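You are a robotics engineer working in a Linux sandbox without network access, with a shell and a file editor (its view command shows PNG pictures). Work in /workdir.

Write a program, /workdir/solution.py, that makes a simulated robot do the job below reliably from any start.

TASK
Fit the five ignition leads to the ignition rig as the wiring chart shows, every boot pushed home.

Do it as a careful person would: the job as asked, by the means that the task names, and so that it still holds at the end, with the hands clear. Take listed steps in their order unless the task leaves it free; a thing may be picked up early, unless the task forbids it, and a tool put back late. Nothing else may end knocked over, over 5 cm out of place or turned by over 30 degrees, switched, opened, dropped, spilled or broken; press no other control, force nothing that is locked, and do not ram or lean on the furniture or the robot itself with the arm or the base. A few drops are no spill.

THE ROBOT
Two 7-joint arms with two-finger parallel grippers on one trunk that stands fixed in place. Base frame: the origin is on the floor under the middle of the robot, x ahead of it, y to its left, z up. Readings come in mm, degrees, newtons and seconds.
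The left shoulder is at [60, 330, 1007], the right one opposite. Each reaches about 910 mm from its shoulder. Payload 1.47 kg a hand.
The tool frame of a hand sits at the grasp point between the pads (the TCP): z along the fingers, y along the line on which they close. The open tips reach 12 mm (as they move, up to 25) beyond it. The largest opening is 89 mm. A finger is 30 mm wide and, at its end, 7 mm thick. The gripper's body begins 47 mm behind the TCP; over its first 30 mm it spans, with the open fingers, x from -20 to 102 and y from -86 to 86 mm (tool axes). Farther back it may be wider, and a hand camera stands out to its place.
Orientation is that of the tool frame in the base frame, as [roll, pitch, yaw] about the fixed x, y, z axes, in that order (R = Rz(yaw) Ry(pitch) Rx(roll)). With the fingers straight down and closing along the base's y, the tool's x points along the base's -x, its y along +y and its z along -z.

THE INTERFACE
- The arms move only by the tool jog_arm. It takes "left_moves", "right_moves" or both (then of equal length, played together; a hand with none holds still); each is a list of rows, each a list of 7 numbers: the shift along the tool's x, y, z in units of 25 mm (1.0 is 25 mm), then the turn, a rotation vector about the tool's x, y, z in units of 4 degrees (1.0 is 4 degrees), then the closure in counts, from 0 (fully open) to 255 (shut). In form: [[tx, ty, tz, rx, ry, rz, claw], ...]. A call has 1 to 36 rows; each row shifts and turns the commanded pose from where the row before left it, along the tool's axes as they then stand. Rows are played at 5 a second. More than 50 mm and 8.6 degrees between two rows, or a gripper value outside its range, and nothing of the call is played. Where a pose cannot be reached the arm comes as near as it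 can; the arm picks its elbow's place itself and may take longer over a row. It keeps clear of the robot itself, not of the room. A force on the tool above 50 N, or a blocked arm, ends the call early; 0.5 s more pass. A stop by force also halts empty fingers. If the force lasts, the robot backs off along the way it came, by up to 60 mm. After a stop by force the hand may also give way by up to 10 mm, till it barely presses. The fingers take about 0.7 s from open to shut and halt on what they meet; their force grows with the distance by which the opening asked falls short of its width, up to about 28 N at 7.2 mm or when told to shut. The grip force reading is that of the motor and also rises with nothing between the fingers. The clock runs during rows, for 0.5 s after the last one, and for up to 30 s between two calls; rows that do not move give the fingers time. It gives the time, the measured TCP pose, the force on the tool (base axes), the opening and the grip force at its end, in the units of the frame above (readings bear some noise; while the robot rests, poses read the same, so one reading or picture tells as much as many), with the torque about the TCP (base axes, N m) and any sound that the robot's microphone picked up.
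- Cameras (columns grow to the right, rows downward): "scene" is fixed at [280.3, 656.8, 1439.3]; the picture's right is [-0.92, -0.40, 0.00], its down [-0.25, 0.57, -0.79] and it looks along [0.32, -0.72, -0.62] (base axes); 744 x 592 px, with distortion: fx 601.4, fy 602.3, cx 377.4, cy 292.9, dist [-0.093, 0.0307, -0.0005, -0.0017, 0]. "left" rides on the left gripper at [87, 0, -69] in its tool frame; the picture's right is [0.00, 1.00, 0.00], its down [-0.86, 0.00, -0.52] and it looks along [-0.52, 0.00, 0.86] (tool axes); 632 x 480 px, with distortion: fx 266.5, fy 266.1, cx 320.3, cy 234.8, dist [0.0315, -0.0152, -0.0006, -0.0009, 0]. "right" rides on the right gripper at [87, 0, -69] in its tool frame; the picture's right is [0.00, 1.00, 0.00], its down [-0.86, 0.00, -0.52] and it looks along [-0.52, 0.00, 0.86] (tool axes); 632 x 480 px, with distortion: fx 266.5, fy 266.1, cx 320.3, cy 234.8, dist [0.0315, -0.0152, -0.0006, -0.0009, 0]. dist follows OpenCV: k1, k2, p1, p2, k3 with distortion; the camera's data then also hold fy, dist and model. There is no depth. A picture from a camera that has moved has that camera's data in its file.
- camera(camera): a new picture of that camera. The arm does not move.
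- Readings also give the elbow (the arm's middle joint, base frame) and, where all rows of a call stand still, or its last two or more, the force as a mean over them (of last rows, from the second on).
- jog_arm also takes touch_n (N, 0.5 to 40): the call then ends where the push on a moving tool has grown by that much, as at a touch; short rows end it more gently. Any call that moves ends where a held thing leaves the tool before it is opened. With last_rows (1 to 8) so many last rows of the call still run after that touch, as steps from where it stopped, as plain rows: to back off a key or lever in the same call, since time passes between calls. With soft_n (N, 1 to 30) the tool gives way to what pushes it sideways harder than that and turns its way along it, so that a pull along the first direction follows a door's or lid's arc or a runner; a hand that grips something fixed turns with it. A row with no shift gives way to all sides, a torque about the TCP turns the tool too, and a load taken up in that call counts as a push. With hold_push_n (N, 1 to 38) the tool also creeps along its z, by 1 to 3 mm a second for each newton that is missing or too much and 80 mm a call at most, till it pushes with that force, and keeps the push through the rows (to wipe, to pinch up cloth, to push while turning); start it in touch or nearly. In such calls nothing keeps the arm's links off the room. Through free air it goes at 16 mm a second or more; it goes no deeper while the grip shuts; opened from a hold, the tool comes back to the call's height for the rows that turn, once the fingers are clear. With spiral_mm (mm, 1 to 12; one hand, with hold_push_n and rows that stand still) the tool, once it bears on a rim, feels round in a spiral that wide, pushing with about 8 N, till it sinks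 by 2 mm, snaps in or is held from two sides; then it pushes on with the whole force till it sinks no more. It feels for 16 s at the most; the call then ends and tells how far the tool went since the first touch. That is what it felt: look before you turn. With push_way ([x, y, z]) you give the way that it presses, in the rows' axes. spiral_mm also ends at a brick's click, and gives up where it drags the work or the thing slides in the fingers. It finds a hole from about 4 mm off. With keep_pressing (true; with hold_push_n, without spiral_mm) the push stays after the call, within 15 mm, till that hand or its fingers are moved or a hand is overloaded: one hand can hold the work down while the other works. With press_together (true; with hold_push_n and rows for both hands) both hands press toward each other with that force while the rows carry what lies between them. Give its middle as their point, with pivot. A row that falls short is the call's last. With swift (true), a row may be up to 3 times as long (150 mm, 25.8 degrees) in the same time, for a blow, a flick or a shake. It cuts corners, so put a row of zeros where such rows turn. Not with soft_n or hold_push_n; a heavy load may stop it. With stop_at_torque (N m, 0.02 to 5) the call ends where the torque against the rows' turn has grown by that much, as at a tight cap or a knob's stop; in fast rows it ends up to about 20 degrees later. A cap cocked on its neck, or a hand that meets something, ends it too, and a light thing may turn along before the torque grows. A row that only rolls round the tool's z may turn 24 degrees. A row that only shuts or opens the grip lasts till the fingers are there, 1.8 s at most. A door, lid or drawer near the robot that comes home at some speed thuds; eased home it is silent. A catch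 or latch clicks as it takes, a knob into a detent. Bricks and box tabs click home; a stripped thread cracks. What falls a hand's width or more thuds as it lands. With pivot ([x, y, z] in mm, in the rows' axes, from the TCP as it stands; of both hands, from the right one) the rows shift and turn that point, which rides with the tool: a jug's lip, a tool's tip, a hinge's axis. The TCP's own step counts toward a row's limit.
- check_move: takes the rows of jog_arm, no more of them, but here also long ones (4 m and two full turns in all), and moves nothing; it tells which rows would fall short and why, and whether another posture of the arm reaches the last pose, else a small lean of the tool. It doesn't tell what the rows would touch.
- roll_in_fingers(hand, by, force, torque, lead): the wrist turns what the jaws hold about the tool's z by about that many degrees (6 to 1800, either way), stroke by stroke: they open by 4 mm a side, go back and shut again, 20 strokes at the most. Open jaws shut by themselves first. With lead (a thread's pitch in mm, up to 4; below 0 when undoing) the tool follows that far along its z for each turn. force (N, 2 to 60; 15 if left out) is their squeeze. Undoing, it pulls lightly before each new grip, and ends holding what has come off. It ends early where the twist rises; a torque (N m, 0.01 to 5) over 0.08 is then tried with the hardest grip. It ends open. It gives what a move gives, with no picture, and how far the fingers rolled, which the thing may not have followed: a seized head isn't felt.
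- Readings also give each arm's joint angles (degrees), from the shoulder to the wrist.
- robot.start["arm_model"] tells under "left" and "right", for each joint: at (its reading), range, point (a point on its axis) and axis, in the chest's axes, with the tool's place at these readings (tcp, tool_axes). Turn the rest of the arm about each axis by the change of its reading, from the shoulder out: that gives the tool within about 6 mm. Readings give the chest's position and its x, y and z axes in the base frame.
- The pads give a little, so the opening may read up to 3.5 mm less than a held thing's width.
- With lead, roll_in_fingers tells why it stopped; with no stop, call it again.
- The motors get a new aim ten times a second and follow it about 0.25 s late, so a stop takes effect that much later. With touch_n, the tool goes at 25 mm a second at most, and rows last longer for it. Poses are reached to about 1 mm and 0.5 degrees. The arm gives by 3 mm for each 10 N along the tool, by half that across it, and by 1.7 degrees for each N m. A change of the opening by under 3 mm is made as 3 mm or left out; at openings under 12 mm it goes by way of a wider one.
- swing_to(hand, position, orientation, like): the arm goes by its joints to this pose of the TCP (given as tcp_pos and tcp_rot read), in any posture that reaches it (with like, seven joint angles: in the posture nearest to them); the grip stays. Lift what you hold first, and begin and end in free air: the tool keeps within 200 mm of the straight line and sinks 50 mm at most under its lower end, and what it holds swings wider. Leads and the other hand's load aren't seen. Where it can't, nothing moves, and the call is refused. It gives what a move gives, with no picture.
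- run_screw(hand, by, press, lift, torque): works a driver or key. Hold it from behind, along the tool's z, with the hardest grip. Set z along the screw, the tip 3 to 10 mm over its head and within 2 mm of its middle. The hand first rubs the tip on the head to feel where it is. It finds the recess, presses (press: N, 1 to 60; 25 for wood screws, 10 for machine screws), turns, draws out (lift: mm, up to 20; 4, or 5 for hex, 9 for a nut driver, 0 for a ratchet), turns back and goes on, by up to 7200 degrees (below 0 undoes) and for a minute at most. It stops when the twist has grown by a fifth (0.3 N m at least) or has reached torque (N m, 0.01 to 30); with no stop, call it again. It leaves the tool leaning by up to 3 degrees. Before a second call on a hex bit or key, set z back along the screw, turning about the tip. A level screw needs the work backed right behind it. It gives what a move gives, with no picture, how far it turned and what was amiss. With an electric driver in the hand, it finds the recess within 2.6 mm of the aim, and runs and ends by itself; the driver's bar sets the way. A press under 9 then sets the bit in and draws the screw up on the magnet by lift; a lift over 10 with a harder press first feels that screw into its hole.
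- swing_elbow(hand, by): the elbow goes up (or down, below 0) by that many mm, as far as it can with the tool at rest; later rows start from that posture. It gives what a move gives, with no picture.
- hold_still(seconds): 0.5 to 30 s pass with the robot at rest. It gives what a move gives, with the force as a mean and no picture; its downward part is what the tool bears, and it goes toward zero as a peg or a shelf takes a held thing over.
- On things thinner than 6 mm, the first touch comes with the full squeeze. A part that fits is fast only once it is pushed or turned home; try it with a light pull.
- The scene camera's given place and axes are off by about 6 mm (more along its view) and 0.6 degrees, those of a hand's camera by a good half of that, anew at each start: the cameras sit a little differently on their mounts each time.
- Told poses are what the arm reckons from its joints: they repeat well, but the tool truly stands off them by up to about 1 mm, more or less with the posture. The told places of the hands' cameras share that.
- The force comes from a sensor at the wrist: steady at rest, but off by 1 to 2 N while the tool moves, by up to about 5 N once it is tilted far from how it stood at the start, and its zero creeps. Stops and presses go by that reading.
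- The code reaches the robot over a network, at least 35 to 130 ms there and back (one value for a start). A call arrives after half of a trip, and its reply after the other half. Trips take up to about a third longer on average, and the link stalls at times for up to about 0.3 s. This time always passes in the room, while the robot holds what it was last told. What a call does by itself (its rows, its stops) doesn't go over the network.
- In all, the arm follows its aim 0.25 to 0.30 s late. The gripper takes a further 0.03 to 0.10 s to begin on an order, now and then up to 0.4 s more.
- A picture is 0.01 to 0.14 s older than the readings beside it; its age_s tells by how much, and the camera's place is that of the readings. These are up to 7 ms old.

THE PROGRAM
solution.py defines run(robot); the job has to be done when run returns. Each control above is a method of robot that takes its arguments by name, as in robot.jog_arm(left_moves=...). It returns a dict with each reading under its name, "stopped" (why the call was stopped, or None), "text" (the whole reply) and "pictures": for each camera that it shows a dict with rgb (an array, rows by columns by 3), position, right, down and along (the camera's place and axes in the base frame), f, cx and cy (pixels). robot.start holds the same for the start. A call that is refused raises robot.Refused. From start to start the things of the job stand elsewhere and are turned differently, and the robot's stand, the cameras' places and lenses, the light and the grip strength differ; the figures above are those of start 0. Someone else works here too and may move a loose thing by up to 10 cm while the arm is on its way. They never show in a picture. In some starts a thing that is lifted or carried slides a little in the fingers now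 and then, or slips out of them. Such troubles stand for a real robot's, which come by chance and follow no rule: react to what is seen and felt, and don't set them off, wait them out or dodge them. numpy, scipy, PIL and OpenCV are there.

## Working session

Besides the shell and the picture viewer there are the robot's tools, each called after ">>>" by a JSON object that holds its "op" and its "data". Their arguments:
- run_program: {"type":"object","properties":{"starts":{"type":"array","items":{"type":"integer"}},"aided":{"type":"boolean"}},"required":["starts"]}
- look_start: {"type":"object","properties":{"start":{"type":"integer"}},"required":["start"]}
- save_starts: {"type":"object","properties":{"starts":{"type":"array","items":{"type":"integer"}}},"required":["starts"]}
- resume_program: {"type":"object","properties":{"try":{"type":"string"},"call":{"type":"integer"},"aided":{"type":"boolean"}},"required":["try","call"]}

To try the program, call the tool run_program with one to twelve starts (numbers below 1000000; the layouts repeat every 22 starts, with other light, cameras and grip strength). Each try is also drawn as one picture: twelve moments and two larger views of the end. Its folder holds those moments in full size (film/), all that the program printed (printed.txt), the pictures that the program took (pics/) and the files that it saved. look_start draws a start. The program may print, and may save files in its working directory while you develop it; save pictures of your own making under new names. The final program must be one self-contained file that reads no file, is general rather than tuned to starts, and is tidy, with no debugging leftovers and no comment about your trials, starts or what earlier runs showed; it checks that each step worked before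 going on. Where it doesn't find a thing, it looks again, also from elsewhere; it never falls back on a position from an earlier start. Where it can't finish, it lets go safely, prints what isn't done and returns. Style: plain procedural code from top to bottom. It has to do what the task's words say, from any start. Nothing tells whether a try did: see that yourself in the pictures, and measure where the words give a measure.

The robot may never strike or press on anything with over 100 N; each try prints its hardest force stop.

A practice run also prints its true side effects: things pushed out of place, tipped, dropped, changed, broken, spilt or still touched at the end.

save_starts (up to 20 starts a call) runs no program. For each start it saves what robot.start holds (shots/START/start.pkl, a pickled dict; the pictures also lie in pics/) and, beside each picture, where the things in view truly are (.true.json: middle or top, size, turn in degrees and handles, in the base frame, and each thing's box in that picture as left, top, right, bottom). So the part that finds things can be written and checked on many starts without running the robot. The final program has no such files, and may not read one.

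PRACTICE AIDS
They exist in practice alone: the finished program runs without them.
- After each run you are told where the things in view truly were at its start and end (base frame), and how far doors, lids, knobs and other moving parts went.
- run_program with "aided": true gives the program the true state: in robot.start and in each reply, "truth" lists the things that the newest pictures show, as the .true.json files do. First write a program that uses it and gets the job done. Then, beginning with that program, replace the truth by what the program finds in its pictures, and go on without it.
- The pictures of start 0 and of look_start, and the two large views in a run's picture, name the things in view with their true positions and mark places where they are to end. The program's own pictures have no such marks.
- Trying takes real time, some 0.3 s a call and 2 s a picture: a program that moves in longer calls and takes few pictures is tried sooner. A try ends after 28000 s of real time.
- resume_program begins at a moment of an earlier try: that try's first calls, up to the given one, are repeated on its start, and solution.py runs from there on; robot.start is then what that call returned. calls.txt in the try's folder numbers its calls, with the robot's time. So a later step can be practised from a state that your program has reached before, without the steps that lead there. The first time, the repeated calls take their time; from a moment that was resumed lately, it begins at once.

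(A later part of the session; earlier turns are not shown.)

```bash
    """Grasps, by side, on those of a lead's boots that can go straight from where they lie into their sockets."""
    grasps = {side: best_grasp(job, hand_for(lead.colour, side), boot, job.heights, sockets[side])
              for side, boot in lead.ends.items() if not failures_at(job, boot)}
    return {side: grasp for side, grasp in grasps.items() if grasp}


# ---------------------------------------------------------------- choosing where to move a lead that lies badly

def awkwardness(job, hand, centres, headings, heights, loops):
    """How badly a boot would lie for this hand at each of these places, with loops hanging from these sockets; 0 is best."""
    x, y, _ = np.moveaxis(centres, -1, 0)
    bounds = (ramp(x, -95.0, -45.0) * ramp(y, -260.0, -215.0) * ramp(-y, -450.0, -410.0) + ramp(x, -50.0, 20.0)
              + ramp(-x, 240.0, 275.0) + ramp(y, 465.0, 505.0) + ramp(-y, 455.0, 495.0)
              + 1.5 * ramp(under_loops(centres, loops), -20.0, 20.0) + 0.25 * ramp(under_loops(centres, "D2"), -20.0, 40.0)
              + ramp(-reach_to_spare(job, hand, (centres + 18.0 * UP, tool_axes(0.0))), -40.0, 40.0))
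    alongs, crowded = np.arange(-35.0, 26.0, 5.0), np.minimum(heights, 16.0)
    return (4.0 * bounds + 1.5 * patch_mean(crowded, centres, headings, alongs, np.arange(-21.0, 22.0, 3.0))
            + patch_mean(crowded, centres, headings, alongs, np.arange(-36.0, 37.0, 3.0))
            + 0.4 * patch_mean(crowded, centres, headings, np.arange(-140.0, -35.0, 5.0), np.arange(-9.0, 10.0, 3.0)))


def hold_near(job, lead, side):
    """The best grasp at or near one end of a lead, and how far it lies behind that end's boot; None if there is none."""
    hand, boot, path = hand_for(lead.colour, side), lead.ends.get(side), lead.path[::int(SIDE[side])]
    parts = [(boot, 0.0)] if boot else []
    parts += [(SimpleNamespace(kind=CABLE, colour=lead.colour, centre=path[index] * [1.0, 1.0, 0.0] + (BENCH + CABLE.radius) * UP,
                               heading=heading_of(path[index - 3] - path[index + 3]), pitch=0.0), 36.0 + index * PATH_STEP)
              for index in range(5, int(0.6 * len(path)), 2)]
    holds = []
    for part, behind in parts:
        grasp = best_grasp(job, hand, part, job.heights)
        if grasp:
            grasp.cost += behind / 70.0 + 2.0 * failures_at(job, part)
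            holds.append((grasp, behind))
    return min(holds, key=lambda hold: hold[0].cost, default=None)


def best_shift_of(job, lead, bad_sides, loops, anchor=None):
    """The best way to drag a lead so that the boots on its bad sides come to lie well, and the others still do.

    One end is carried to a new place; the other follows if the cable is too short, unless it sits in the anchor socket.
    """
    others = job.heights.copy()
    draw_path(others, lead.path, 0.0, 13)
    for boot in lead.ends.values():
        draw_path(others, point_on(boot, np.array([[boot.kind.tail], [boot.kind.tip]])), 0.0, 25)
    spots = grid(np.arange(-260.0, 1.0, 10.0), np.arange(-480.0, 491.0, 10.0), [BENCH]).reshape(-1, 3)
    best = SimpleNamespace(cost=np.inf)
    for side, far_side in (HANDS, HANDS[::-1]):
        hold = hold_near(job, lead, side) if side in lead.ends or not anchor else None
        if hold is None:
            continue
        (grasp, behind), path = hold, lead.path[::-int(SIDE[side])] * [1.0, 1.0, 0.0] + BENCH * UP
        far, near = (path[end] + 36.0 * unit(path[end] - path[inner]) for end, inner in ((0, 3), (-1, -4)))
        headings = heading_of(spots - path[len(path) // 3])
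        places = spots - behind * direction(headings)
        costs = (grasp.cost + length(spots - near) / 250.0 + awkwardness(job, grasp.hand, spots, headings, others, loops)
                 + 100.0 * (reach_to_spare(job, grasp.hand, (places + 120.0 * UP, tool_axes(0.0))) < 15.0)
                 + 6.0 * (side in bad_sides) * (length(spots - near) < 25.0))
        if anchor:
            costs += 10.0 * ramp(length(spots - mouth(anchor)), SPAN[lead.colour] - 70.0, SPAN[lead.colour] - 20.0)
        else:
            pull = length(spots - far) - SPAN[lead.colour]
            passed = path[np.clip(pull / 2 / PATH_STEP, 0, len(path) - 1).astype(int)]
            followed = spots + SPAN[lead.colour] * unit(passed - spots)
            after = awkwardness(job, hand_for(lead.colour, far_side), followed, heading_of(passed - spots), others, loops)
            stays = pull < (30.0 if far_side in bad_sides else 10.0)
            costs += np.where(stays, 12.0 * (far_side in bad_sides), 0.7 + np.minimum(after, 10.0))
            costs += 6.0 * ramp(length(near - far) - length(spots - far), 10.0, 160.0)
        index = costs.argmin()
        if costs[index] < best.cost:
            sideways = abs((places[index] - grasp.part.centre) @ direction(grasp.part.heading + 90.0))
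            best = SimpleNamespace(cost=costs[index], grasp=grasp, place=places[index], heading=headings[index],
                                   height=BENCH + min(38.0 + 0.4 * sideways + 0.5 * behind, 130.0))
    return best


def spot_aside(job, grasp):
    """A free place for the held end of a lead, within its cable's length of the sockets that its other end may sit in."""
    middle = {"left": 345.0, "right": -135.0}[grasp.hand] if grasp.part.colour == "red" else -215.0
    spots = grid(np.arange(-230.0, -89.0, 10.0), middle + np.array([-20.0, 0.0, 20.0]), [BENCH]).reshape(-1, 3)
    return spots[awkwardness(job, grasp.hand, spots, np.full(len(spots), 90.0 * SIDE[grasp.hand]), job.heights, job.seated).argmin()]
E
cat > src/i_hands.py <<'E'


# ---------------------------------------------------------------- taking and laying down

def sight_boot(job, view, expected):
    """The expected boot as this view shows it, and the heights of things round it."""
    shares = bench_map([view])
    boots = find_boots(shares)
    for boot in boots:
        if (boot.kind == expected.kind and length(boot.centre - expected.centre) < 16.0
                and abs(wrap(boot.heading - expected.heading)) < 30.0):
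            return boot, height_map(job, shares, boots)
    raise Setback("a boot is no longer where it was seen")


def hover(job, grasp):
    place, axes = grasp.pose
    move(job, {grasp.hand: (place - 60.0 * axes[:, 2], axes)}, rest=1)
    return look(job, grasp.hand)


def aim_at_boot(job, grasp, socket):
    """Look closely at a boot from two sides and choose the grasp anew."""
    hand, boot, heading = grasp.hand, grasp.part, grasp.part.heading + grasp.turn
    roll = 26.0 * np.copysign(1.0, (boot.centre[0] + 190.0) * direction(heading + 90.0)[0])
    try_move(job, {hand: pose_looking_at(boot.centre, tool_axes(heading, -8.0, roll), 250.0)}, rest=1)
    side_view = look(job, hand)
    boot, _ = sight_boot(job, side_view, boot)
    near_view = hover(job, grasp)
    boot, heights = sight_boot(job, near_view, boot)
    boot, quality = refine_boot([side_view, near_view], boot)
    log_truth(job, 'quality %.2f' % quality, boot)  #DEV
    if boot.centre[2] < BENCH + boot.kind.radius + 2.0:
        boot.centre[2], boot.pitch = BENCH + boot.kind.radius, 0.0
    return best_grasp(job, hand, boot, heights, socket) if quality > 0.45 else None


def aim_at_cable(job, grasp):
    """Look closely at a piece of cable and choose the grasp anew."""
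    piece, shares = grasp.part, bench_map([hover(job, grasp)])
    places = piece.centre + np.arange(-6.0, 7.0)[:, None] * direction(piece.heading + 90.0)
    seen = patch_mean(shares[..., CHANNEL[piece.colour]], places, piece.heading, np.arange(-10.0, 11.0, 2.0), np.arange(-4.0, 5.0))
    piece.centre = places[seen.argmax()]
    return best_grasp(job, grasp.hand, piece, height_map(job, shares, [])) if seen.max() > 0.5 else None


def close_on(job, grasp):
    """Come down on a part along the fingers and grip it."""
    hand, (place, axes), radius = grasp.hand, grasp.pose, grasp.part.kind.radius
    log('   GRASP', hand, radius, 'along', grasp.along, 'turn', grasp.turn, 'lean', grasp.lean, 'roll', grasp.roll, 'depth', round(grasp.depth, 1))  #DEV
    job.opening[hand] = grasp.opening
    move(job, {hand: (place - 28.0 * axes[:, 2], axes)}, step=20.0, rest=1)
    if not try_move(job, {hand: grasp.pose}, step=3.0, touch_n=3.0):
        if (place - pose_of(job, hand)[0]) @ axes[:, 2] > max(2.5, grasp.depth - 2.0):
            raise Setback("a finger came down on something")
        nudge(job, hand, -0.8 * axes[:, 2])
    set_opening(job, hand, 0.0)
    if not radius < job.reading[hand + "_width"] < 2 * radius + 1.5:
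        set_opening(job, hand, grasp.opening)
        raise Setback("the fingers missed the lead")
    place, axes = pose_of(job, hand)
    grasp.offset = (grasp.part.centre - place) @ axes * [1.0, 0.0, 1.0] - [0.0, 0.0, 1.0]
    job.held[hand] = grasp


def pick(job, grasp, socket=None):
    """Take a loose boot or a piece of cable off the bench. The place counts as a failure until that has worked."""
    job.failures.append(grasp.part.centre)
    grasp = aim_at_cable(job, grasp) if grasp.part.kind == CABLE else aim_at_boot(job, grasp, socket)
    if grasp is None:
        raise Setback("the lead does not lie free")
    close_on(job, grasp)
    job.failures.pop()


def held_point(job, hand, along=0.0):
    """Where the point lies that is so far ahead of the held part's centre."""
    (place, axes), grasp = pose_of(job, hand), job.held[hand]
    return place + axes @ (grasp.offset + (-along if grasp.turn else along) * direction(180.0, grasp.lean))


def lifted(job, hand, height=CARRY_HEIGHT):
    return shifted(pose_of(job, hand), (height - held_point(job, hand)[2]) * UP)


def release(job, hand):
    """Let go, opening no wider than the neighbouring sockets allow."""
    set_opening(job, hand, 2 * job.held.pop(hand).part.kind.radius + 3.5)


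def lay_down(job, hand):
    """Lower the held part until it or the fingers touch, and let go."""
    try_move(job, {hand: lifted(job, hand, BENCH + job.held[hand].part.kind.radius + 1.0)}, step=5.0, touch_n=3.0)
    release(job, hand)


def carry_to(job, hand, place, heading, height):
    """Drag the held part at this height to a place on the bench, and lay it down there."""
    try_move(job, {hand: lifted(job, hand, height)}, step=5.0, touch_n=8.0)
    low = pose_holding(job.held[hand], place * [1.0, 1.0, 0.0] + (BENCH + 28.0) * UP, heading)
    if try_move(job, {hand: shifted(low, (height - BENCH - 28.0) * (UP - 0.35 * direction(heading)))}, step=5.0, touch_n=8.0):
        try_move(job, {hand: low}, step=5.0, touch_n=5.0)
    lay_down(job, hand)


def shift_lead(job, shift):
    log('   SHIFT', round(shift.cost, 1), shift.grasp.hand, shift.grasp.part.colour, shift.grasp.part.kind.radius, shift.grasp.part.centre, '->', shift.place, round(shift.heading), round(shift.height))  #DEV
    job.shifts += 1
    pick(job, shift.grasp)
    carry_to(job, shift.grasp.hand, shift.place, shift.heading, shift.height)


def put_away(job, hand):
    """Let go of the lead safely: where it is, if that is just over the bench, or else out in the open."""
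    grasp = job.held[hand]
    if held_point(job, hand)[2] < BENCH + 35.0:
        return lay_down(job, hand)
    if grasp.part.kind != CABLE:
        nudge(job, hand, -np.clip(held_point(job, hand, grasp.part.kind.tip)[0] + 15.0, 0.0, 40.0) * AHEAD, step=1.5)
    carry_to(job, hand, spot_aside(job, grasp), 90.0 * SIDE[hand] + grasp.turn, CARRY_HEIGHT)


# ---------------------------------------------------------------- plugging in

def push_home(job, hand, socket):
    """Push the held boot on, giving way sideways, until it snaps in or is stuck on the rim. True if it snapped in."""
    tip, unloaded, snaps, depths = job.held[hand].part.kind.tip, force_on(job, hand), job.snaps, []
    nudge(job, hand, (5.0 - min(held_point(job, hand, tip)[0], 5.0)) * AHEAD, step=1.5, touch_n=5.0)
    for _ in range(26):
        force = force_on(job, hand) - unloaded
        depths.append(held_point(job, hand, tip)[0])
        log('      push', round(depths[-1], 1), force)  #DEV
        on_rim = depths[-1] < 5.0 and depths[-1] - depths[-3:][0] < 0.6
        if job.snaps > snaps or -force[0] > (12.0 if on_rim else 41.0):
            break
        nudge(job, hand, np.array([2.0, 0.1 * force[1], 0.2 * force[2]]))
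    for _ in range(4):
        if (force_on(job, hand) - unloaded)[0] < -3.0:
            nudge(job, hand, (force_on(job, hand) - unloaded) / 5.0)
    if job.snaps > snaps:
        job.snapped.add(socket)
    return job.snaps > snaps


def insert(job, hand, socket):
    """Bring the held boot before its socket and push it home. If it meets the rim, try higher and lower."""
    grasp = job.held[hand]
    home = home_pose(job, grasp, socket)
    if home is None:
        raise Setback(f"socket {socket} is out of reach with this grip")
    before = shifted(home, (grasp.part.kind.front - grasp.part.kind.tip - 5.0) * AHEAD)
    move(job, {hand: shifted(before, CARRY_HEIGHT * UP - 6.0 * AHEAD)}, step=25.0)
    move(job, {hand: shifted(before, -6.0 * AHEAD)}, step=5.0, rest=1, touch_n=6.0)
    log_held(job, hand, 'before')  #DEV
    job.seated.add(socket)
    for rise in (0.0, -3.0, 3.0, -6.0, 6.0):
        move(job, {hand: shifted(before, rise * UP)}, step=3.0, rest=1, touch_n=15.0)
        if push_home(job, hand, socket):
            log('   INSERT', socket, rise, pose_of(job, hand)[0] - home[0], force_on(job, hand))  #DEV
            release(job, hand)
            withdraw(job, hand)
            job.shifts = 0
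            return
        log('   MISSED', socket, rise); log_held(job, hand, 'missed')  #DEV
        move(job, {hand: shifted(before, rise * UP)}, step=1.5)
    job.seated.remove(socket)
    raise Setback(f"the boot did not go into socket {socket}")


def take_seated(job, hand, socket, colour, out=0.0):
    """Grip the boot that sits in a socket, standing out by so much."""
    kind = kind_for(socket)
    boot = SimpleNamespace(kind=kind, colour=colour, centre=mouth(socket) - (kind.front + out) * AHEAD, heading=0.0, pitch=0.0)
    for lean in (0.0, 10.0, 20.0):
        grasp = grasp_on(hand, boot, kind.grip - 1.0, lean, 0.0, job.heights * 0.0)
        home = home_pose(job, grasp, socket)
        if home:
            grasp.pose, grasp.opening = shifted(home, UP - out * AHEAD), grasp.opening - 3.0
            job.opening[hand] = grasp.opening
            move(job, {hand: shifted(grasp.pose, -70.0 * home[1][:, 2])})
            close_on(job, grasp)
            return
    raise Setback(f"the boot in socket {socket} is out of reach")


def goes_taut(job, sockets):
    """Draw the two ends of a red lead apart, held or seated: only the ends of one and the same lead stop that."""
    def tail(hand):
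        kind = kind_for(sockets[hand])
        return held_point(job, hand, kind.tail) if hand in job.held else mouth(sockets[hand]) + (kind.tail - kind.front) * AHEAD

    hand, other = HANDS if "left" in job.held else HANDS[::-1]
    if other not in job.held:
        move(job, {hand: lifted(job, hand)}, step=5.0, touch_n=8.0)
        heading = 102.0 * SIDE[hand]
        spot = tail(other) + (CABLE_LENGTH["red"] - 25.0) * direction(heading) + CARRY_HEIGHT * UP
        try_move(job, {hand: pose_holding(job.held[hand], spot, heading)}, step=5.0, touch_n=5.0)
    apart = tail(hand) - tail(other)
    nudge(job, hand, (CABLE_LENGTH["red"] + 12.0 - length(apart)) * unit(apart), step=1.5 if length(apart) > 440.0 else 4.0, touch_n=4.0)
    log('   TAUT', round(length(apart), 1), round(length(tail(hand) - tail(other)), 1), bool(job.reading["stopped"]))  #DEV
    return bool(job.reading["stopped"])


def fit_red(job, sockets, grasps):
    """Take the loose ends of a red lead, make sure that they belong together, and plug them in."""
    for hand, grasp in grasps.items():
        pick(job, grasp, sockets[hand])
    move(job, {hand: shifted(pose_of(job, hand), 20.0 * UP - 2.0 * SIDE[hand] * LEFT) for hand in grasps}, step=10.0)
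    if not goes_taut(job, sockets):
        job.failures += [held_point(job, hand) for hand in grasps]
        raise Setback("two boots turned out not to belong to one lead")
    move(job, {hand: shifted(lifted(job, hand), -30.0 * SIDE[hand] * LEFT) for hand in grasps}, step=20.0)
    if len(grasps) == 2:
        near = mouth(sockets["right"]) + CARRY_HEIGHT * UP
        move(job, {"right": pose_holding(job.held["right"], near - 70.0 * AHEAD, 0.0),
                   "left": pose_holding(job.held["left"], near + [-125.0, 340.0, 0.0], 45.0)}, step=25.0)
    for hand in sorted(grasps, reverse=True):
        insert(job, hand, sockets[hand])


def fit_blue(job, socket, grasp):
    """Take one end of the blue lead and plug it in."""
    pick(job, grasp, socket)
    move(job, {grasp.hand: lifted(job, grasp.hand)}, step=5.0, touch_n=8.0)
    move(job, {grasp.hand: pose_holding(job.held[grasp.hand], mouth(socket) + [-75.0, -25.0, CARRY_HEIGHT], 0.0)}, step=5.0, touch_n=8.0)
    insert(job, grasp.hand, socket)
E
cat > src/j_run.py <<'E'


# ---------------------------------------------------------------- the job

def loose_leads(job, views):
    """The leads that have a boot lying on the bench."""
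    shares = bench_map(views)
    boots = [boot for boot in find_boots(shares)
             if not (boot.centre[0] > -50.0 and abs(direction(boot.heading)[0]) > 0.85
                     and any(abs(boot.centre[1] - SOCKETS[socket]) < 35.0 for socket in job.seated))]
    job.heights = height_map(job, shares, boots)
    leads = pair_up(shares, boots)
    for lead in leads:
        lead.buried = buried_length(shares, lead, leads)
    return leads


def covered_sides(lead, loops):
    """The sides on which a lead's boot lies under these loops. The blue lead's left end may, as it can be drawn out."""
    return {side for side, boot in lead.ends.items()
            if under_loops(boot.centre, loops) > 0.0 and (lead.colour, side) != ("blue", "left")}


def clearing_shift(job, lead, bad_sides, loops):
    if lead.colour == "blue":
        return best_shift_of(job, lead, {"left"}, RED_SOCKETS)
    return best_shift_of(job, lead, bad_sides, loops)


def red_choices(job, sockets, leads):
    """Things (cost, shift, grasps) that could be done next toward fitting a red lead, the topmost first.

    A lead is fitted once both its boots can be taken and its loop will cover no other boot; until then leads are shifted.
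    """
    loops = job.seated | set(sockets.values())
    covered = [(lead, clearing_shift(job, lead, covered_sides(lead, loops), loops)) for lead in leads if covered_sides(lead, loops)]
    reds = [lead for lead in leads if lead.colour == "red"]
    for lead in leads:
        burden = min(lead.buried / 3.0, 4.0) - lead.path[:, 0].mean() / 100.0
        if lead.colour == "blue":
            if lead.path[-1, 1] > -350.0 and any(distances(points_of(lead), points_of(red)).min() < 14.0 for red in reds):
                shift = clearing_shift(job, lead, {"left"}, loops)
                yield burden - 0.7 + 0.15 * shift.cost + 0.5 * job.shifts, shift, None
            continue
        grasps = fitting_grasps(job, lead, sockets)
        shifts = [shift for other, shift in covered if other is not lead]
        burden += len(shifts)
        if len(grasps) == 2:
            yield burden + 4.0 * len(shifts), None, grasps
        else:
            shifts = [best_shift_of(job, lead, set(HANDS) - set(grasps), loops)]
        for shift in shifts:
            yield burden + 0.15 * shift.cost + 0.5 * job.shifts, shift, None


def start_red(job, sockets, leads):
    choices = list(red_choices(job, sockets, leads))  #DEV
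    for c in choices: log('   CHOICE', round(c[0], 1), *(['fit', c[2]['left'].part.centre[:2]] if c[2] else ['shift', round(c[1].cost, 1)] + ([c[1].grasp.part.centre[:2], c[1].place[:2]] if c[1].cost < np.inf else [])))  #DEV
    cost, shift, grasps = min(choices, key=lambda choice: choice[0], default=(np.inf, None, None))  #DEV
    cost, shift, grasps = min(red_choices(job, sockets, leads), key=lambda choice: choice[0], default=(np.inf, None, None))  #FINAL
    if cost == np.inf:
        raise Setback("no red lead can be taken")
    if grasps:
        fit_red(job, sockets, grasps)
    else:
        shift_lead(job, shift)


def start_blue(job, sockets, leads):
    """Draw the blue lead out to the right of the red loops, and from there plug its left end into the distributor."""
    for lead in leads:
        grasp = fitting_grasps(job, lead, sockets).get("left")
        if grasp and under_loops(grasp.part.centre, job.seated) < (10.0 if job.shifts < 3 else np.inf):
            return fit_blue(job, sockets["left"], grasp)
        shift = clearing_shift(job, lead, {"left"}, job.seated)
        if shift.cost < np.inf:
            return shift_lead(job, shift)
    raise Setback("the blue lead cannot be taken")


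def finish_lead(job, colour, sockets, leads):
    """Fit the loose end of a lead whose other end is in. If that keeps failing, unplug the lead and lay it out afresh."""
    fixed, side = HANDS if sockets["left"] in job.seated else HANDS[::-1]
    job.tries[sockets[side]] += 1
    for lead in leads:
        boot = next(iter(lead.ends.values()))
        if len(lead.ends) == 1 and boot.kind == kind_for(sockets[side]) and job.tries[sockets[side]] <= 5:
            grasps = fitting_grasps(job, lead, dict.fromkeys(HANDS, sockets[side]))
            if grasps:
                return fit_red(job, sockets, grasps) if colour == "red" else fit_blue(job, sockets[side], *grasps.values())
            shift = best_shift_of(job, lead, set(lead.ends), job.seated, anchor=sockets[fixed])
            if shift.cost < np.inf:
                return shift_lead(job, shift)
    log('   UNPLUG', sockets[fixed])  #DEV
    take_seated(job, hand_for(colour, fixed), sockets[fixed], colour)
    job.snapped.discard(sockets[fixed])
    job.tries[sockets[side]] = 0
    put_away(job, hand_for(colour, fixed))


def next_step(job, plan):
    """Look at everything and do the next thing that is needed. False if nothing is left to do."""
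    views = survey(job)
    for colour, sockets in plan:
        for side, socket in sockets.items():
            out = standing_out(views, socket) if socket in job.seated else None
            if socket in job.seated: log('   OUT', socket, out)  #DEV
            if out is None:
                job.seated.discard(socket)
                job.snapped.discard(socket)
            elif (out > 2.0 or socket not in job.snapped) and job.pushes[socket] < 2:
                log('   REPUSH', socket, out)  #DEV
                job.pushes[socket] += 1
                take_seated(job, hand_for(colour, side), socket, colour, max(out, 0.0))
                push_home(job, hand_for(colour, side), socket)
                release(job, hand_for(colour, side))
                return True
    for colour, sockets in plan:
        fitted = len(job.seated & set(sockets.values()))
        if fitted < 2:
            leads = loose_leads(job, views)
            log('STEP', colour, *sockets.values(), fitted, 't', job.reading['t']); log_leads(job, leads)  #DEV
            if fitted:
                finish_lead(job, colour, sockets, [lead for lead in leads if lead.colour == colour])
            elif colour == "red":
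                start_red(job, sockets, leads)
            else:
                start_blue(job, sockets, [lead for lead in leads if lead.colour == colour])
            return True
    return False


def let_go(job):
    while job.held:
        try:
            put_away(job, min(job.held))
        except Setback:
            continue


def run(robot):
    job = SimpleNamespace(robot=robot, reading=robot.start, rig=(FIRST_GUESS, np.eye(3)), held={}, seated=set(), snapped=set(),
                          opening={hand: FULL_OPENING for hand in HANDS}, camera_error={hand: np.zeros(6) for hand in HANDS},
                          heights=None, failures=[], snaps=0, shifts=0, tries=Counter(), pushes=Counter())
    calibrate(job, find_rig(job))
    wiring = sorted(read_chart(job), key=lambda pair: SOCKETS[pair[1]])
    plan = [("red", {"left": cylinder, "right": tower}) for tower, cylinder in wiring] + [("blue", {"left": "middle", "right": "coil"})]
    for step in range(18):
        try:
            if not next_step(job, plan):
                break
        except Setback as setback:
            log('SETBACK', setback); job.notes = getattr(job, 'notes', []) + [str(setback)[:40]]  #DEV
            let_go(job)
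    print(step, 'steps; missing', sorted(set(SOCKETS) - job.snapped), getattr(job, 'notes', ''))  #DEV
E
python - <<'E'
s=open('/workdir/src/z_dev.py').read()
s=s.replace("lead.colour, round(lead.cost),","lead.colour, 'bur', round(lead.buried),")
open('/workdir/src/z_dev.py','w').write(s)
open('/workdir/build.sh','w').write('''#!/bin/bash
cd /workdir
if [ "$1" = final ]; then
  cat src/[a-y]_*.py | grep -v '#DEV' | sed 's/  #FINAL//' > solution.py
else
  cat src/[a-y]_*.py src/z_dev.py $2 | grep -v '#FINAL' > solution.py
fi
python -m py_compile solution.py && wc -l solution.py
''')
E
cat > dev/t28.py <<'E'
from lib import *
def log_leads(*a): pass
Ls=pickle.load(open('/workdir/dev/layouts2.pkl','rb'))
ims=[]
for L in range(22):
    t=time.time(); d=Ls[L]; sh=d['shares'].astype(np.float32); leads=d['leads']
    job=SimpleNamespace(rig=d['rig'],seated=set(),failures=[],shifts=0)
    job.heights=height_map(job,sh,[b for l in leads for b in l.ends.values()])
    for l in leads: l.buried=buried_length(sh,l,leads)
    ch=sorted(red_choices(job,{'left':'4','right':'C'},leads),key=lambda c:c[0])
    im=d['rgb'].copy()
    cost,s,g=ch[0]
    if g:
        for gr in g.values(): cv2.circle(im,px(gr.part.centre),16,(0,255,0),2)
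        txt='fit '+' '.join('r%d l%d d%.0f'%(gr.roll,gr.lean,gr.depth) for gr in g.values())
    else:
        cv2.arrowedLine(im,px(s.grasp.part.centre),px(s.place),(255,255,0),2,tipLength=0.1); cv2.circle(im,px(s.grasp.part.centre),7,(255,255,0),2)
        cv2.line(im,px(s.place),px(s.place+30*direction(s.heading)),(0,0,0),2)
        txt='shift %.1f r%d l%d d%.0f h%d'%(s.cost,s.grasp.roll,s.grasp.lean,s.grasp.depth,s.height-BENCH)
    print(L,txt,[(round(c[0],1),'F' if c[2] else 'S%.0f'%c[1].cost) for c in ch].__repr__().replace('np.float64',''),round(time.time()-t,1))
    ims.append(upright(im[:350,40:1080],'L%d %s'%(L,txt),0.6))
save('m1',tile(ims,3))
E
cd dev && python t28.py
```

```text
0 shift 2.1 r0 l0 d6 h81 [((0.3), 'S2'), ((1.2), 'F'), ((2.0), 'F'), ((2.5), 'F'), ((4.6), 'S2')] 1.3
1 shift 3.3 r0 l0 d6 h105 [((2.1), 'S3'), ((2.5), 'F'), ((4.7), 'F'), ((5.5), 'F'), ((5.9), 'F')] 0.8
2 shift 1.9 r-7 l0 d1 h82 [((2.8), 'S2'), ((3.8), 'S2'), ((4.8), 'S4'), ((5.1), 'S2'), ((6.3), 'S2'), ((6.5), 'F'), ((7.5), 'F'), ((10.1), 'F')] 2.0
3 fit r-7 l0 d6 r0 l0 d6 [((0.8), 'F'), ((1.2), 'F'), ((1.8), 'F'), ((2.5), 'F')] 0.2
4 fit r0 l0 d6 r14 l0 d3 [((1.7), 'F'), ((2.3), 'F'), ((2.6), 'F'), ((3.1), 'S2'), ((4.1), 'S3')] 1.4
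5 shift 1.8 r0 l0 d6 h81 [((4.2), 'S2'), ((5.2), 'S12'), ((5.5), 'S12'), ((5.5), 'S12'), ((7.4), 'F'), ((7.4), 'S12'), ((7.7), 'F'), ((9.5), 'F')] 1.6
6 shift 3.0 r0 l0 d6 h48 [((2.0), 'S3'), ((2.1), 'F'), ((5.3), 'F'), ((6.1), 'S3')] 1.4
7 fit r-14 l0 d3 r0 l0 d6 [((0.4), 'F'), ((0.5), 'S4'), ((1.1), 'F'), ((1.9), 'F'), ((2.4), 'F')] 0.8
8 fit r0 l0 d6 r0 l0 d6 [((1.1), 'F'), ((2.7), 'S1'), ((6.5), 'F'), ((7.3), 'S1'), ((7.3), 'S1'), ((11.1), 'F'), ((11.1), 'F')] 0.8
9 fit r0 l0 d6 r0 l0 d6 [((1.5), 'F'), ((2.0), 'F'), ((2.5), 'F'), ((2.5), 'F'), ((4.3), 'S2')] 0.5
10 shift 2.7 r0 l0 d6 h40 [((0.3), 'S3'), ((2.5), 'F'), ((4.0), 'F'), ((4.9), 'F'), ((5.3), 'S1')] 1.1
11 fit r0 l0 d6 r0 l0 d6 [((1.1), 'F'), ((1.4), 'F'), ((2.5), 'F'), ((3.2), 'F')] 0.2
12 fit r-7 l0 d6 r7 l0 d5 [((0.5), 'F'), ((2.3), 'F'), ((5.4), 'F'), ((5.7), 'F')] 0.2
13 fit r0 l-15 d4 r-14 l0 d3 [((0.3), 'F'), ((3.3), 'S2'), ((3.6), 'S2'), ((4.1), 'S3'), ((6.2), 'S2'), ((7.0), 'F'), ((7.3), 'F'), ((9.9), 'F')] 1.2
14 shift 3.3 r0 l0 d2 h130 [((2.5), 'S3'), ((3.0), 'S3'), ((4.0), 'S3'), ((4.3), 'S4'), ((5.6), 'S3'), ((6.0), 'F'), ((6.5), 'F'), ((7.5), 'F')] 2.0
15 fit r0 l0 d6 r14 l0 d3 [((2.3), 'F'), ((5.3), 'F'), ((5.3), 'F'), ((6.1), 'F')] 0.2
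16 fit r-14 l0 d3 r0 l0 d6 [((0.5), 'F'), ((1.5), 'F'), ((2.1), 'F'), ((3.5), 'F')] 0.2
17 shift 5.0 r0 l0 d6 h96 [((0.8), 'S5'), ((1.9), 'S11'), ((2.3), 'F'), ((2.6), 'F'), ((4.9), 'F')] 1.1
18 shift 4.4 r0 l0 d2 h130 [((1.7), 'S4'), ((2.8), 'F'), ((4.4), 'S3'), ((5.7), 'F'), ((6.2), 'F')] 1.2
19 fit r0 l0 d6 r0 l0 d6 [((1.1), 'F'), ((2.8), 'S3'), ((4.4), 'F'), ((6.0), 'S2')] 1.5
20 shift 2.4 r14 l0 d3 h62 [((1.6), 'S2'), ((1.8), 'F'), ((2.4), 'F'), ((4.5), 'F'), ((4.6), 'S3')] 1.4
21 fit r0 l0 d6 r-7 l0 d2 [((0.8), 'F'), ((1.4), 'F'), ((2.2), 'F'), ((4.6), 'S3'), ((5.0), 'S3')] 1.3
```

View /workdir/v/m1.png

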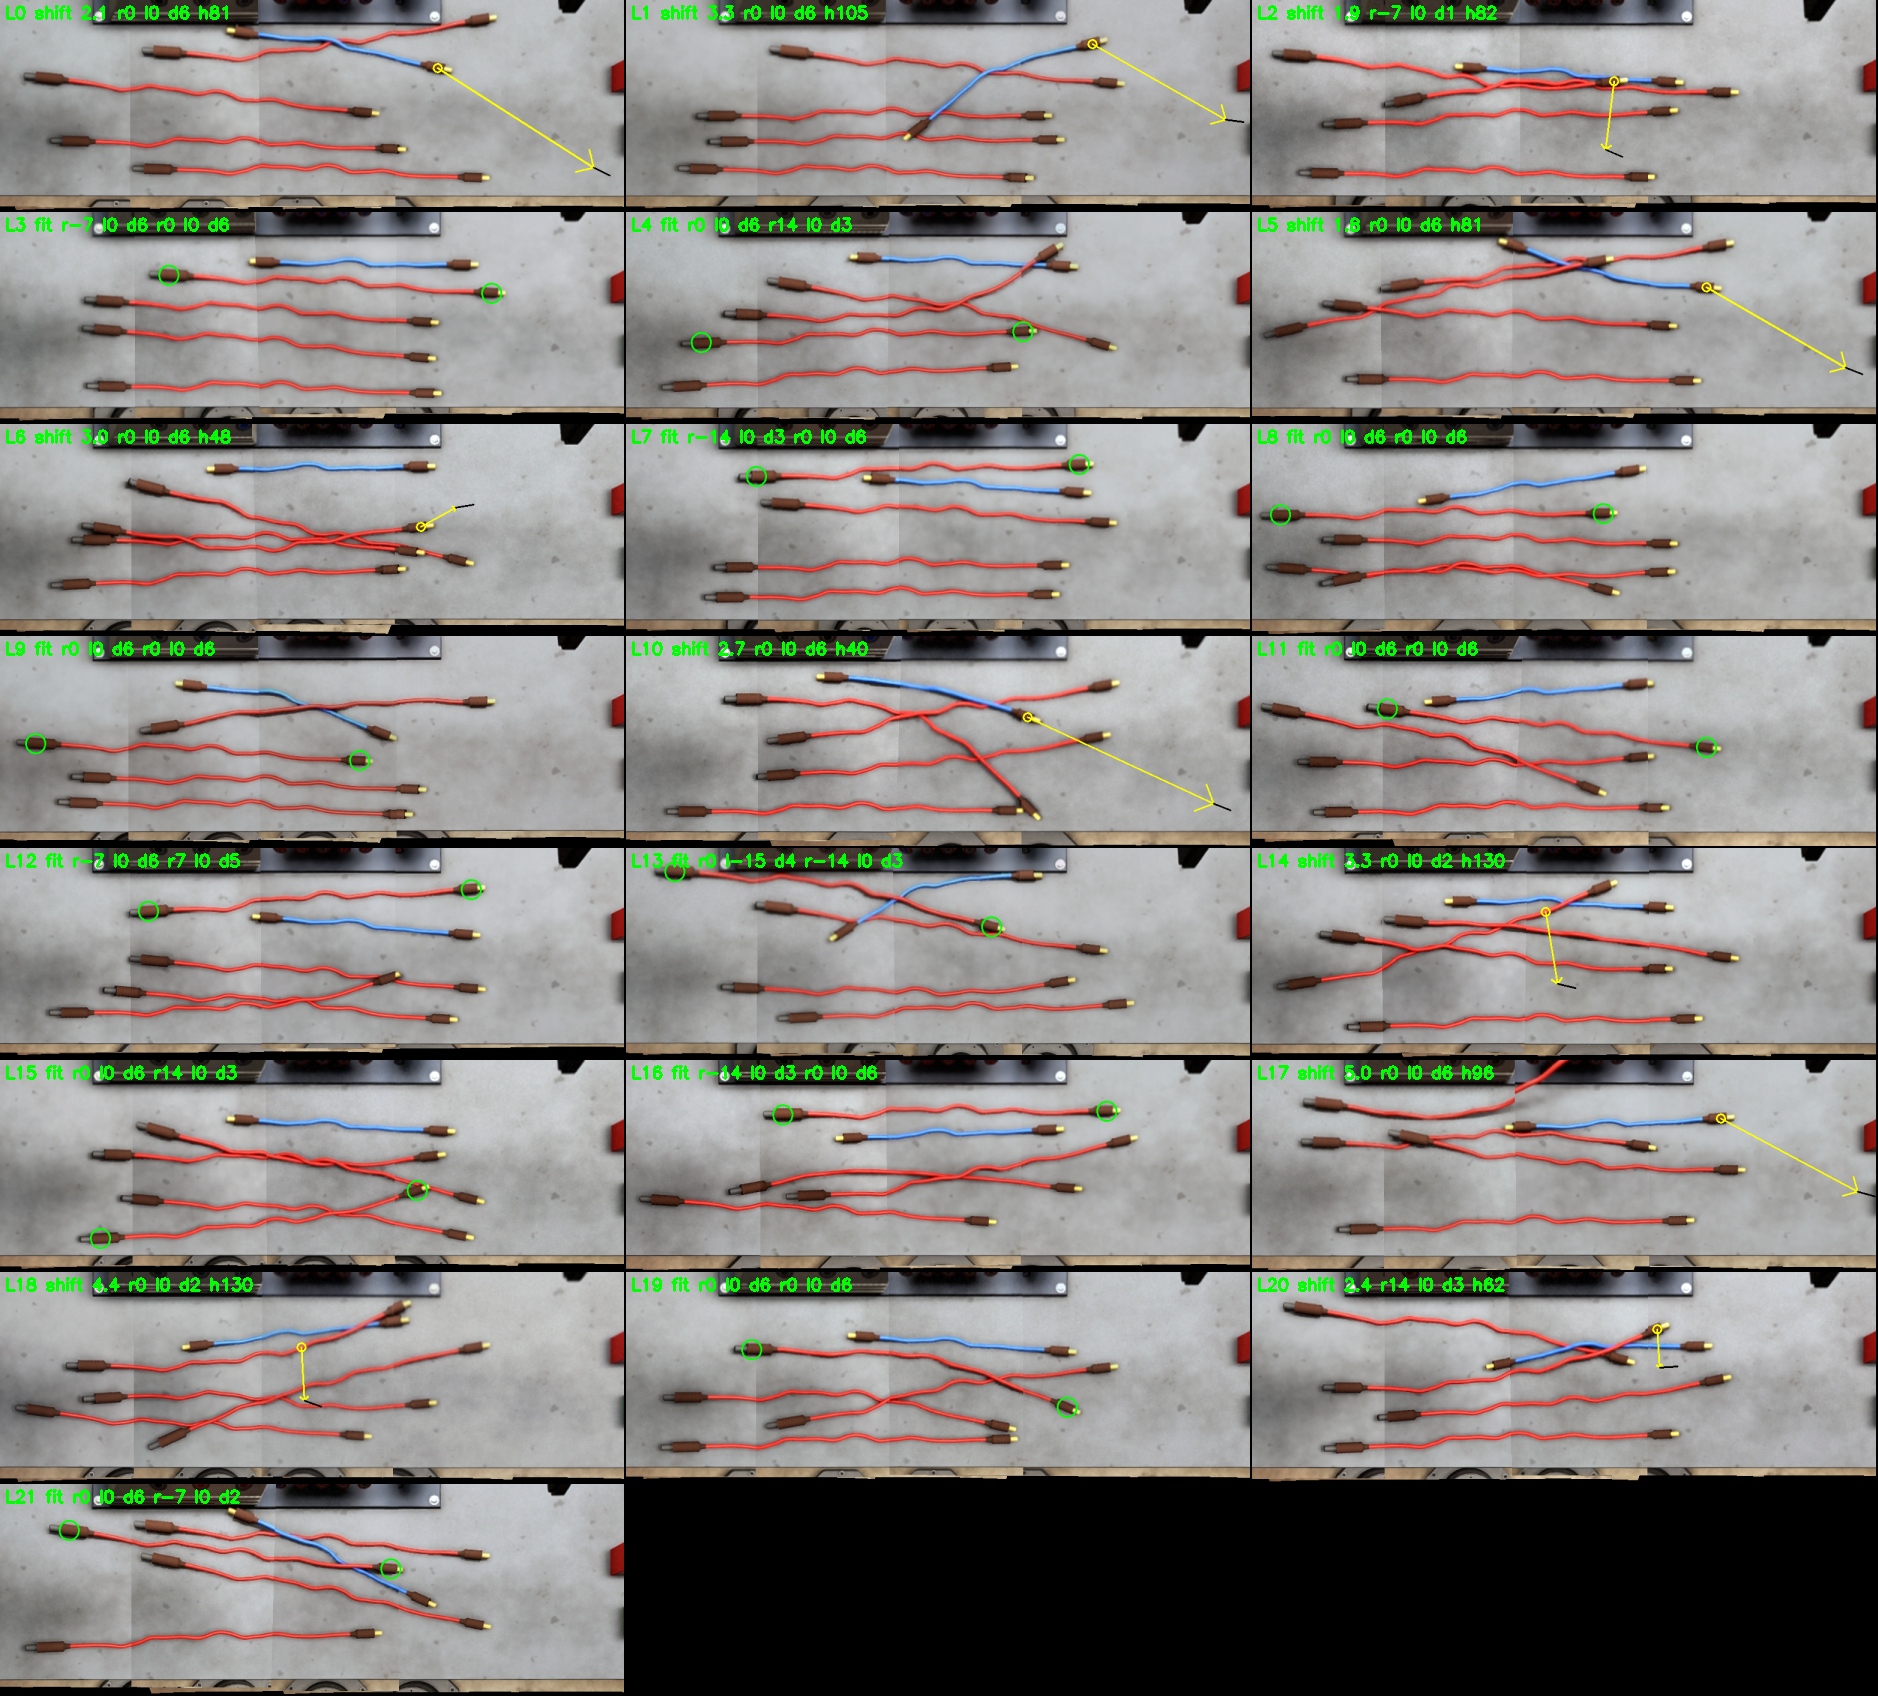

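```bash
cd /workdir && ./build.sh dev && wc -l solution.py src/*.py && cat build.sh && cat src/a_head.py src/b_geom.py
```

```text
1316 solution.py
  1316 solution.py
    63 src/a_head.py
   124 src/b_geom.py
    90 src/c_rig.py
    36 src/d_chart.py
   178 src/e_leads.py
   114 src/f_move.py
    66 src/g_setup.py
   193 src/h_plan.py
   226 src/i_hands.py
   155 src/j_run.py
    72 src/z_dev.py
  2633 total
#!/bin/bash
cd /workdir
if [ "$1" = final ]; then
  cat src/[a-y]_*.py | grep -v '#DEV' | sed 's/  #FINAL//' > solution.py
else
  cat src/[a-y]_*.py src/z_dev.py $2 | grep -v '#FINAL' > solution.py
fi
python -m py_compile solution.py && wc -l solution.py
"""Fit the five ignition leads to the ignition rig as its wiring chart shows.

Lengths are in mm and angles in degrees. A pose is a pair (place, axes). Unless said otherwise, all is in the
rig's frame: its origin is the mouth of the distributor's middle tower, x points into the rig, y left and z up.
"""
import itertools
from collections import Counter
from types import SimpleNamespace

import cv2
import numpy as np
from scipy.optimize import least_squares, linear_sum_assignment, minimize
from scipy.spatial.transform import Rotation

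AHEAD, LEFT, UP = np.eye(3)

# The robot.
HANDS = ("left", "right")
SIDE = {"left": 1.0, "right": -1.0}
CAMERA_MOUNT = np.array([87.0, 0.0, -69.0])
CAMERA_AXIS = np.array([-0.518, 0.0, 0.855])
FULL_OPENING = 88.8
FINGER_LENGTH, FINGER_THICKNESS, RIB_START = 25.0, 7.0, 11.0
SHOULDER = np.array([60.0, 330.0, 1007.0])
EASY_JOINTS = [0.0, 15.0, 0.0, 100.0, 0.0, 80.0, -165.0]
WRIST_BEHIND, WRIST_OFFSET, WRIST_REACH = 247.0, 76.0, 649.0

# The rig: where the sockets lie along its front, and how far the bench is below them.
SOCKETS = {"1": 325.0, "2": 265.0, "3": 205.0, "4": 145.0, "A": 60.0, "B": 30.0,
           "middle": 0.0, "C": -30.0, "D": -60.0, "coil": -140.0}
RED_SOCKETS = set("1234ABCD")
CAP_CENTRE = np.array([54.0, 0.0, 20.0])
BENCH = -59.2
CHART_CENTRE, CHART_LEAN = np.array([260.0, 100.0, 75.0]), 22.0
RIG_BOXES = [([0, -180, -60], [140, 385, -52]), ([0, 115, -60], [140, 355, 26]), ([20, 115, -60], [140, 355, 54]),
             ([0, -72, -60], [140, 72, 28]), ([0, -170, -60], [140, -110, 31])]
FIRST_GUESS = np.array([640.0, -65.0, 798.0])
CARRY_HEIGHT = 45.0

# The leads: a boot's radius, and how far its parts lie ahead of its centre.
LONG = SimpleNamespace(radius=9.0, tip=33.0, front=13.5, rear=-29.0, tail=-41.5, grip=-11.0)
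SHORT = SimpleNamespace(radius=8.0, tip=22.5, front=10.0, rear=-19.0, tail=-31.0, grip=-10.0)
CABLE = SimpleNamespace(radius=3.5, grip=0.0)
CABLE_LENGTH = {"red": 470.0, "blue": 279.0}
SPAN = {"red": 538.0, "blue": 337.0}

# Colours, against the bench's grey: hue, its tolerance and the least saturation.
COLOURS = {"brown": (35.0, 17.0, 0.28), "brass": (85.0, 27.0, 0.3), "red": (3.0, 15.0, 0.5), "blue": (222.0, 25.0, 0.35)}
BROWN, BRASS, RED, BLUE = range(4)
CHANNEL, SHINE = {"red": RED, "blue": BLUE}, {"red": 4, "blue": 5}

# The map of the bench has cells of 1 mm.
MAP_X, MAP_Y = np.arange(-310.0, 110.0), np.arange(-540.0, 600.0)
MAP_HEIGHT = BENCH + 7.0
PATH_STEP = 4.0


class Setback(Exception):
    """A step did not work, but another try may."""


class Stuck(Exception):
    """The job cannot be carried on."""


# ---------------------------------------------------------------- geometry

def length(v):
    return np.linalg.norm(v, axis=-1)


def unit(v):
    return v / np.maximum(length(v), 1e-9)[..., None]


def wrap(angle):
    return (angle + 180.0) % 360.0 - 180.0


def ramp(value, low, high):
    return np.clip((value - low) / (high - low), 0.0, 1.0)


def grid(xs, ys, zs):
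    return np.stack(np.meshgrid(xs, ys, zs, indexing="ij"), -1).squeeze()


def direction(heading, pitch=0.0):
    h, p = np.broadcast_arrays(np.radians(heading), np.radians(pitch))
    return np.stack([np.cos(h) * np.cos(p), np.sin(h) * np.cos(p), np.sin(p)], -1)


def heading_of(v):
    return np.degrees(np.arctan2(v[..., 1], v[..., 0]))


def turn_about_z(angle):
    return Rotation.from_euler("z", angle, degrees=True).as_matrix()


def tool_axes(heading, lean=0.0, roll=0.0):
    """Fingers down with the camera behind them, leaned forward and rolled to the right about the heading."""
    return Rotation.from_euler("ZXY", [heading, roll, -lean], degrees=True).as_matrix() @ np.diag([-1.0, 1.0, -1.0])


def tool_angles(hand, axes):
    """Heading, lean and roll of these axes, with the heading in the range that this hand's wrist can turn through."""
    heading, roll, lean = Rotation.from_matrix(axes @ np.diag([-1.0, 1.0, -1.0])).as_euler("ZXY", degrees=True)
    return np.array([160.0 * SIDE[hand] + wrap(heading - 160.0 * SIDE[hand]), -lean, roll])


def angle_between(axes, other):
    return float(np.degrees(Rotation.from_matrix(axes.T @ other).magnitude()))


def compose(frame, pose):
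    """A pose that is given in a frame, as seen from outside that frame."""
    return frame[0] + frame[1] @ pose[0], frame[1] @ pose[1]


def relative(frame, pose):
    """A pose as seen from a frame."""
    return frame[1].T @ (pose[0] - frame[0]), frame[1].T @ pose[1]


def shifted(pose, shift):
    return pose[0] + shift, pose[1]


def mouth(socket):
    return SOCKETS[socket] * LEFT


# ---------------------------------------------------------------- pictures

def view_of(picture, error, rig):
    """A picture with its camera's pose in the rig's frame, corrected by the camera's mounting error."""
    told = np.asarray(picture["position"]), np.stack([picture["right"], picture["down"], picture["along"]], 1)
    place, axes = relative(rig, compose(told, (error[:3], Rotation.from_rotvec(error[3:], degrees=True).as_matrix())))
    return SimpleNamespace(rgb=picture["rgb"], place=place, axes=axes, focal=np.array([picture["f"], picture["fy"]]),
                           centre=np.array([picture["cx"], picture["cy"]]), dist=np.asarray(picture["dist"], float))


def project(view, points):
    """Pixels of points; those behind or far beside the camera land outside the picture."""
    q = (points - view.place) @ view.axes
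    depth = np.maximum(q[..., 2], 1.0)
    x, y = np.clip(q[..., 0] / depth, -1.6, 1.6), np.clip(q[..., 1] / depth, -1.3, 1.3)
    k1, k2, p1, p2, _ = view.dist
    r2 = x * x + y * y
    gain = 1 + k1 * r2 + k2 * r2 * r2
    u = x * gain + 2 * p1 * x * y + p2 * (r2 + 2 * x * x)
    v = y * gain + p1 * (r2 + 2 * y * y) + 2 * p2 * x * y
    return np.stack([u, v], -1) * view.focal + view.centre


def in_picture(view, points, margin=0.0):
    pixels = project(view, points)
    return np.all((pixels >= margin) & (pixels <= np.array(view.rgb.shape[1::-1]) - 1 - margin), -1)


def sample(image, pixels):
    """Values of an image at a two-dimensional array of pixels."""
    return cv2.remap(image, pixels.astype(np.float32), None, cv2.INTER_LINEAR)


def blurred(image, sigma):
    return cv2.GaussianBlur(image.astype(np.float32), (0, 0), sigma)


def bench_colour(view):
    """The colour of the bench's grey top in this picture."""
    points = grid(np.arange(-270.0, 0.0, 4.0), np.arange(-460.0, 520.0, 4.0), [BENCH])
    colours = sample(view.rgb, project(view, points)).reshape(-1, 3).astype(np.float32)
    colours = colours[colours.min(1) > np.maximum(40.0, 0.7 * colours.max(1))]
    return np.median(colours, 0) if len(colours) > 30 else np.full(3, 160.0, np.float32)


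def colour_shares(rgb, grey):
    """How far each pixel shows each of the COLOURS, and the shine along the top of a red or blue cable, from 0 to 1."""
    red, green, blue = np.moveaxis(np.log(blurred(rgb, 0.6) / grey + 0.03), -1, 0)
    hue, saturation = np.degrees(np.arctan2(green - blue, red - green)), np.hypot(green - blue, red - green)
    shares = [ramp(tolerance - np.abs(wrap(hue - middle)), -4.0, 4.0) * ramp(saturation, least - 0.15, least + 0.15)
              for middle, tolerance, least in COLOURS.values()]
    for lit in (rgb[..., 0] * ramp(shares[RED], 0.3, 0.8), rgb[..., 2] * ramp(shares[BLUE], 0.3, 0.8)):
        shares.append(ramp(lit / np.maximum(cv2.dilate(lit, np.ones((9, 9))), 40.0), 0.7, 0.97))
    return np.dstack(shares).astype(np.float32)
```

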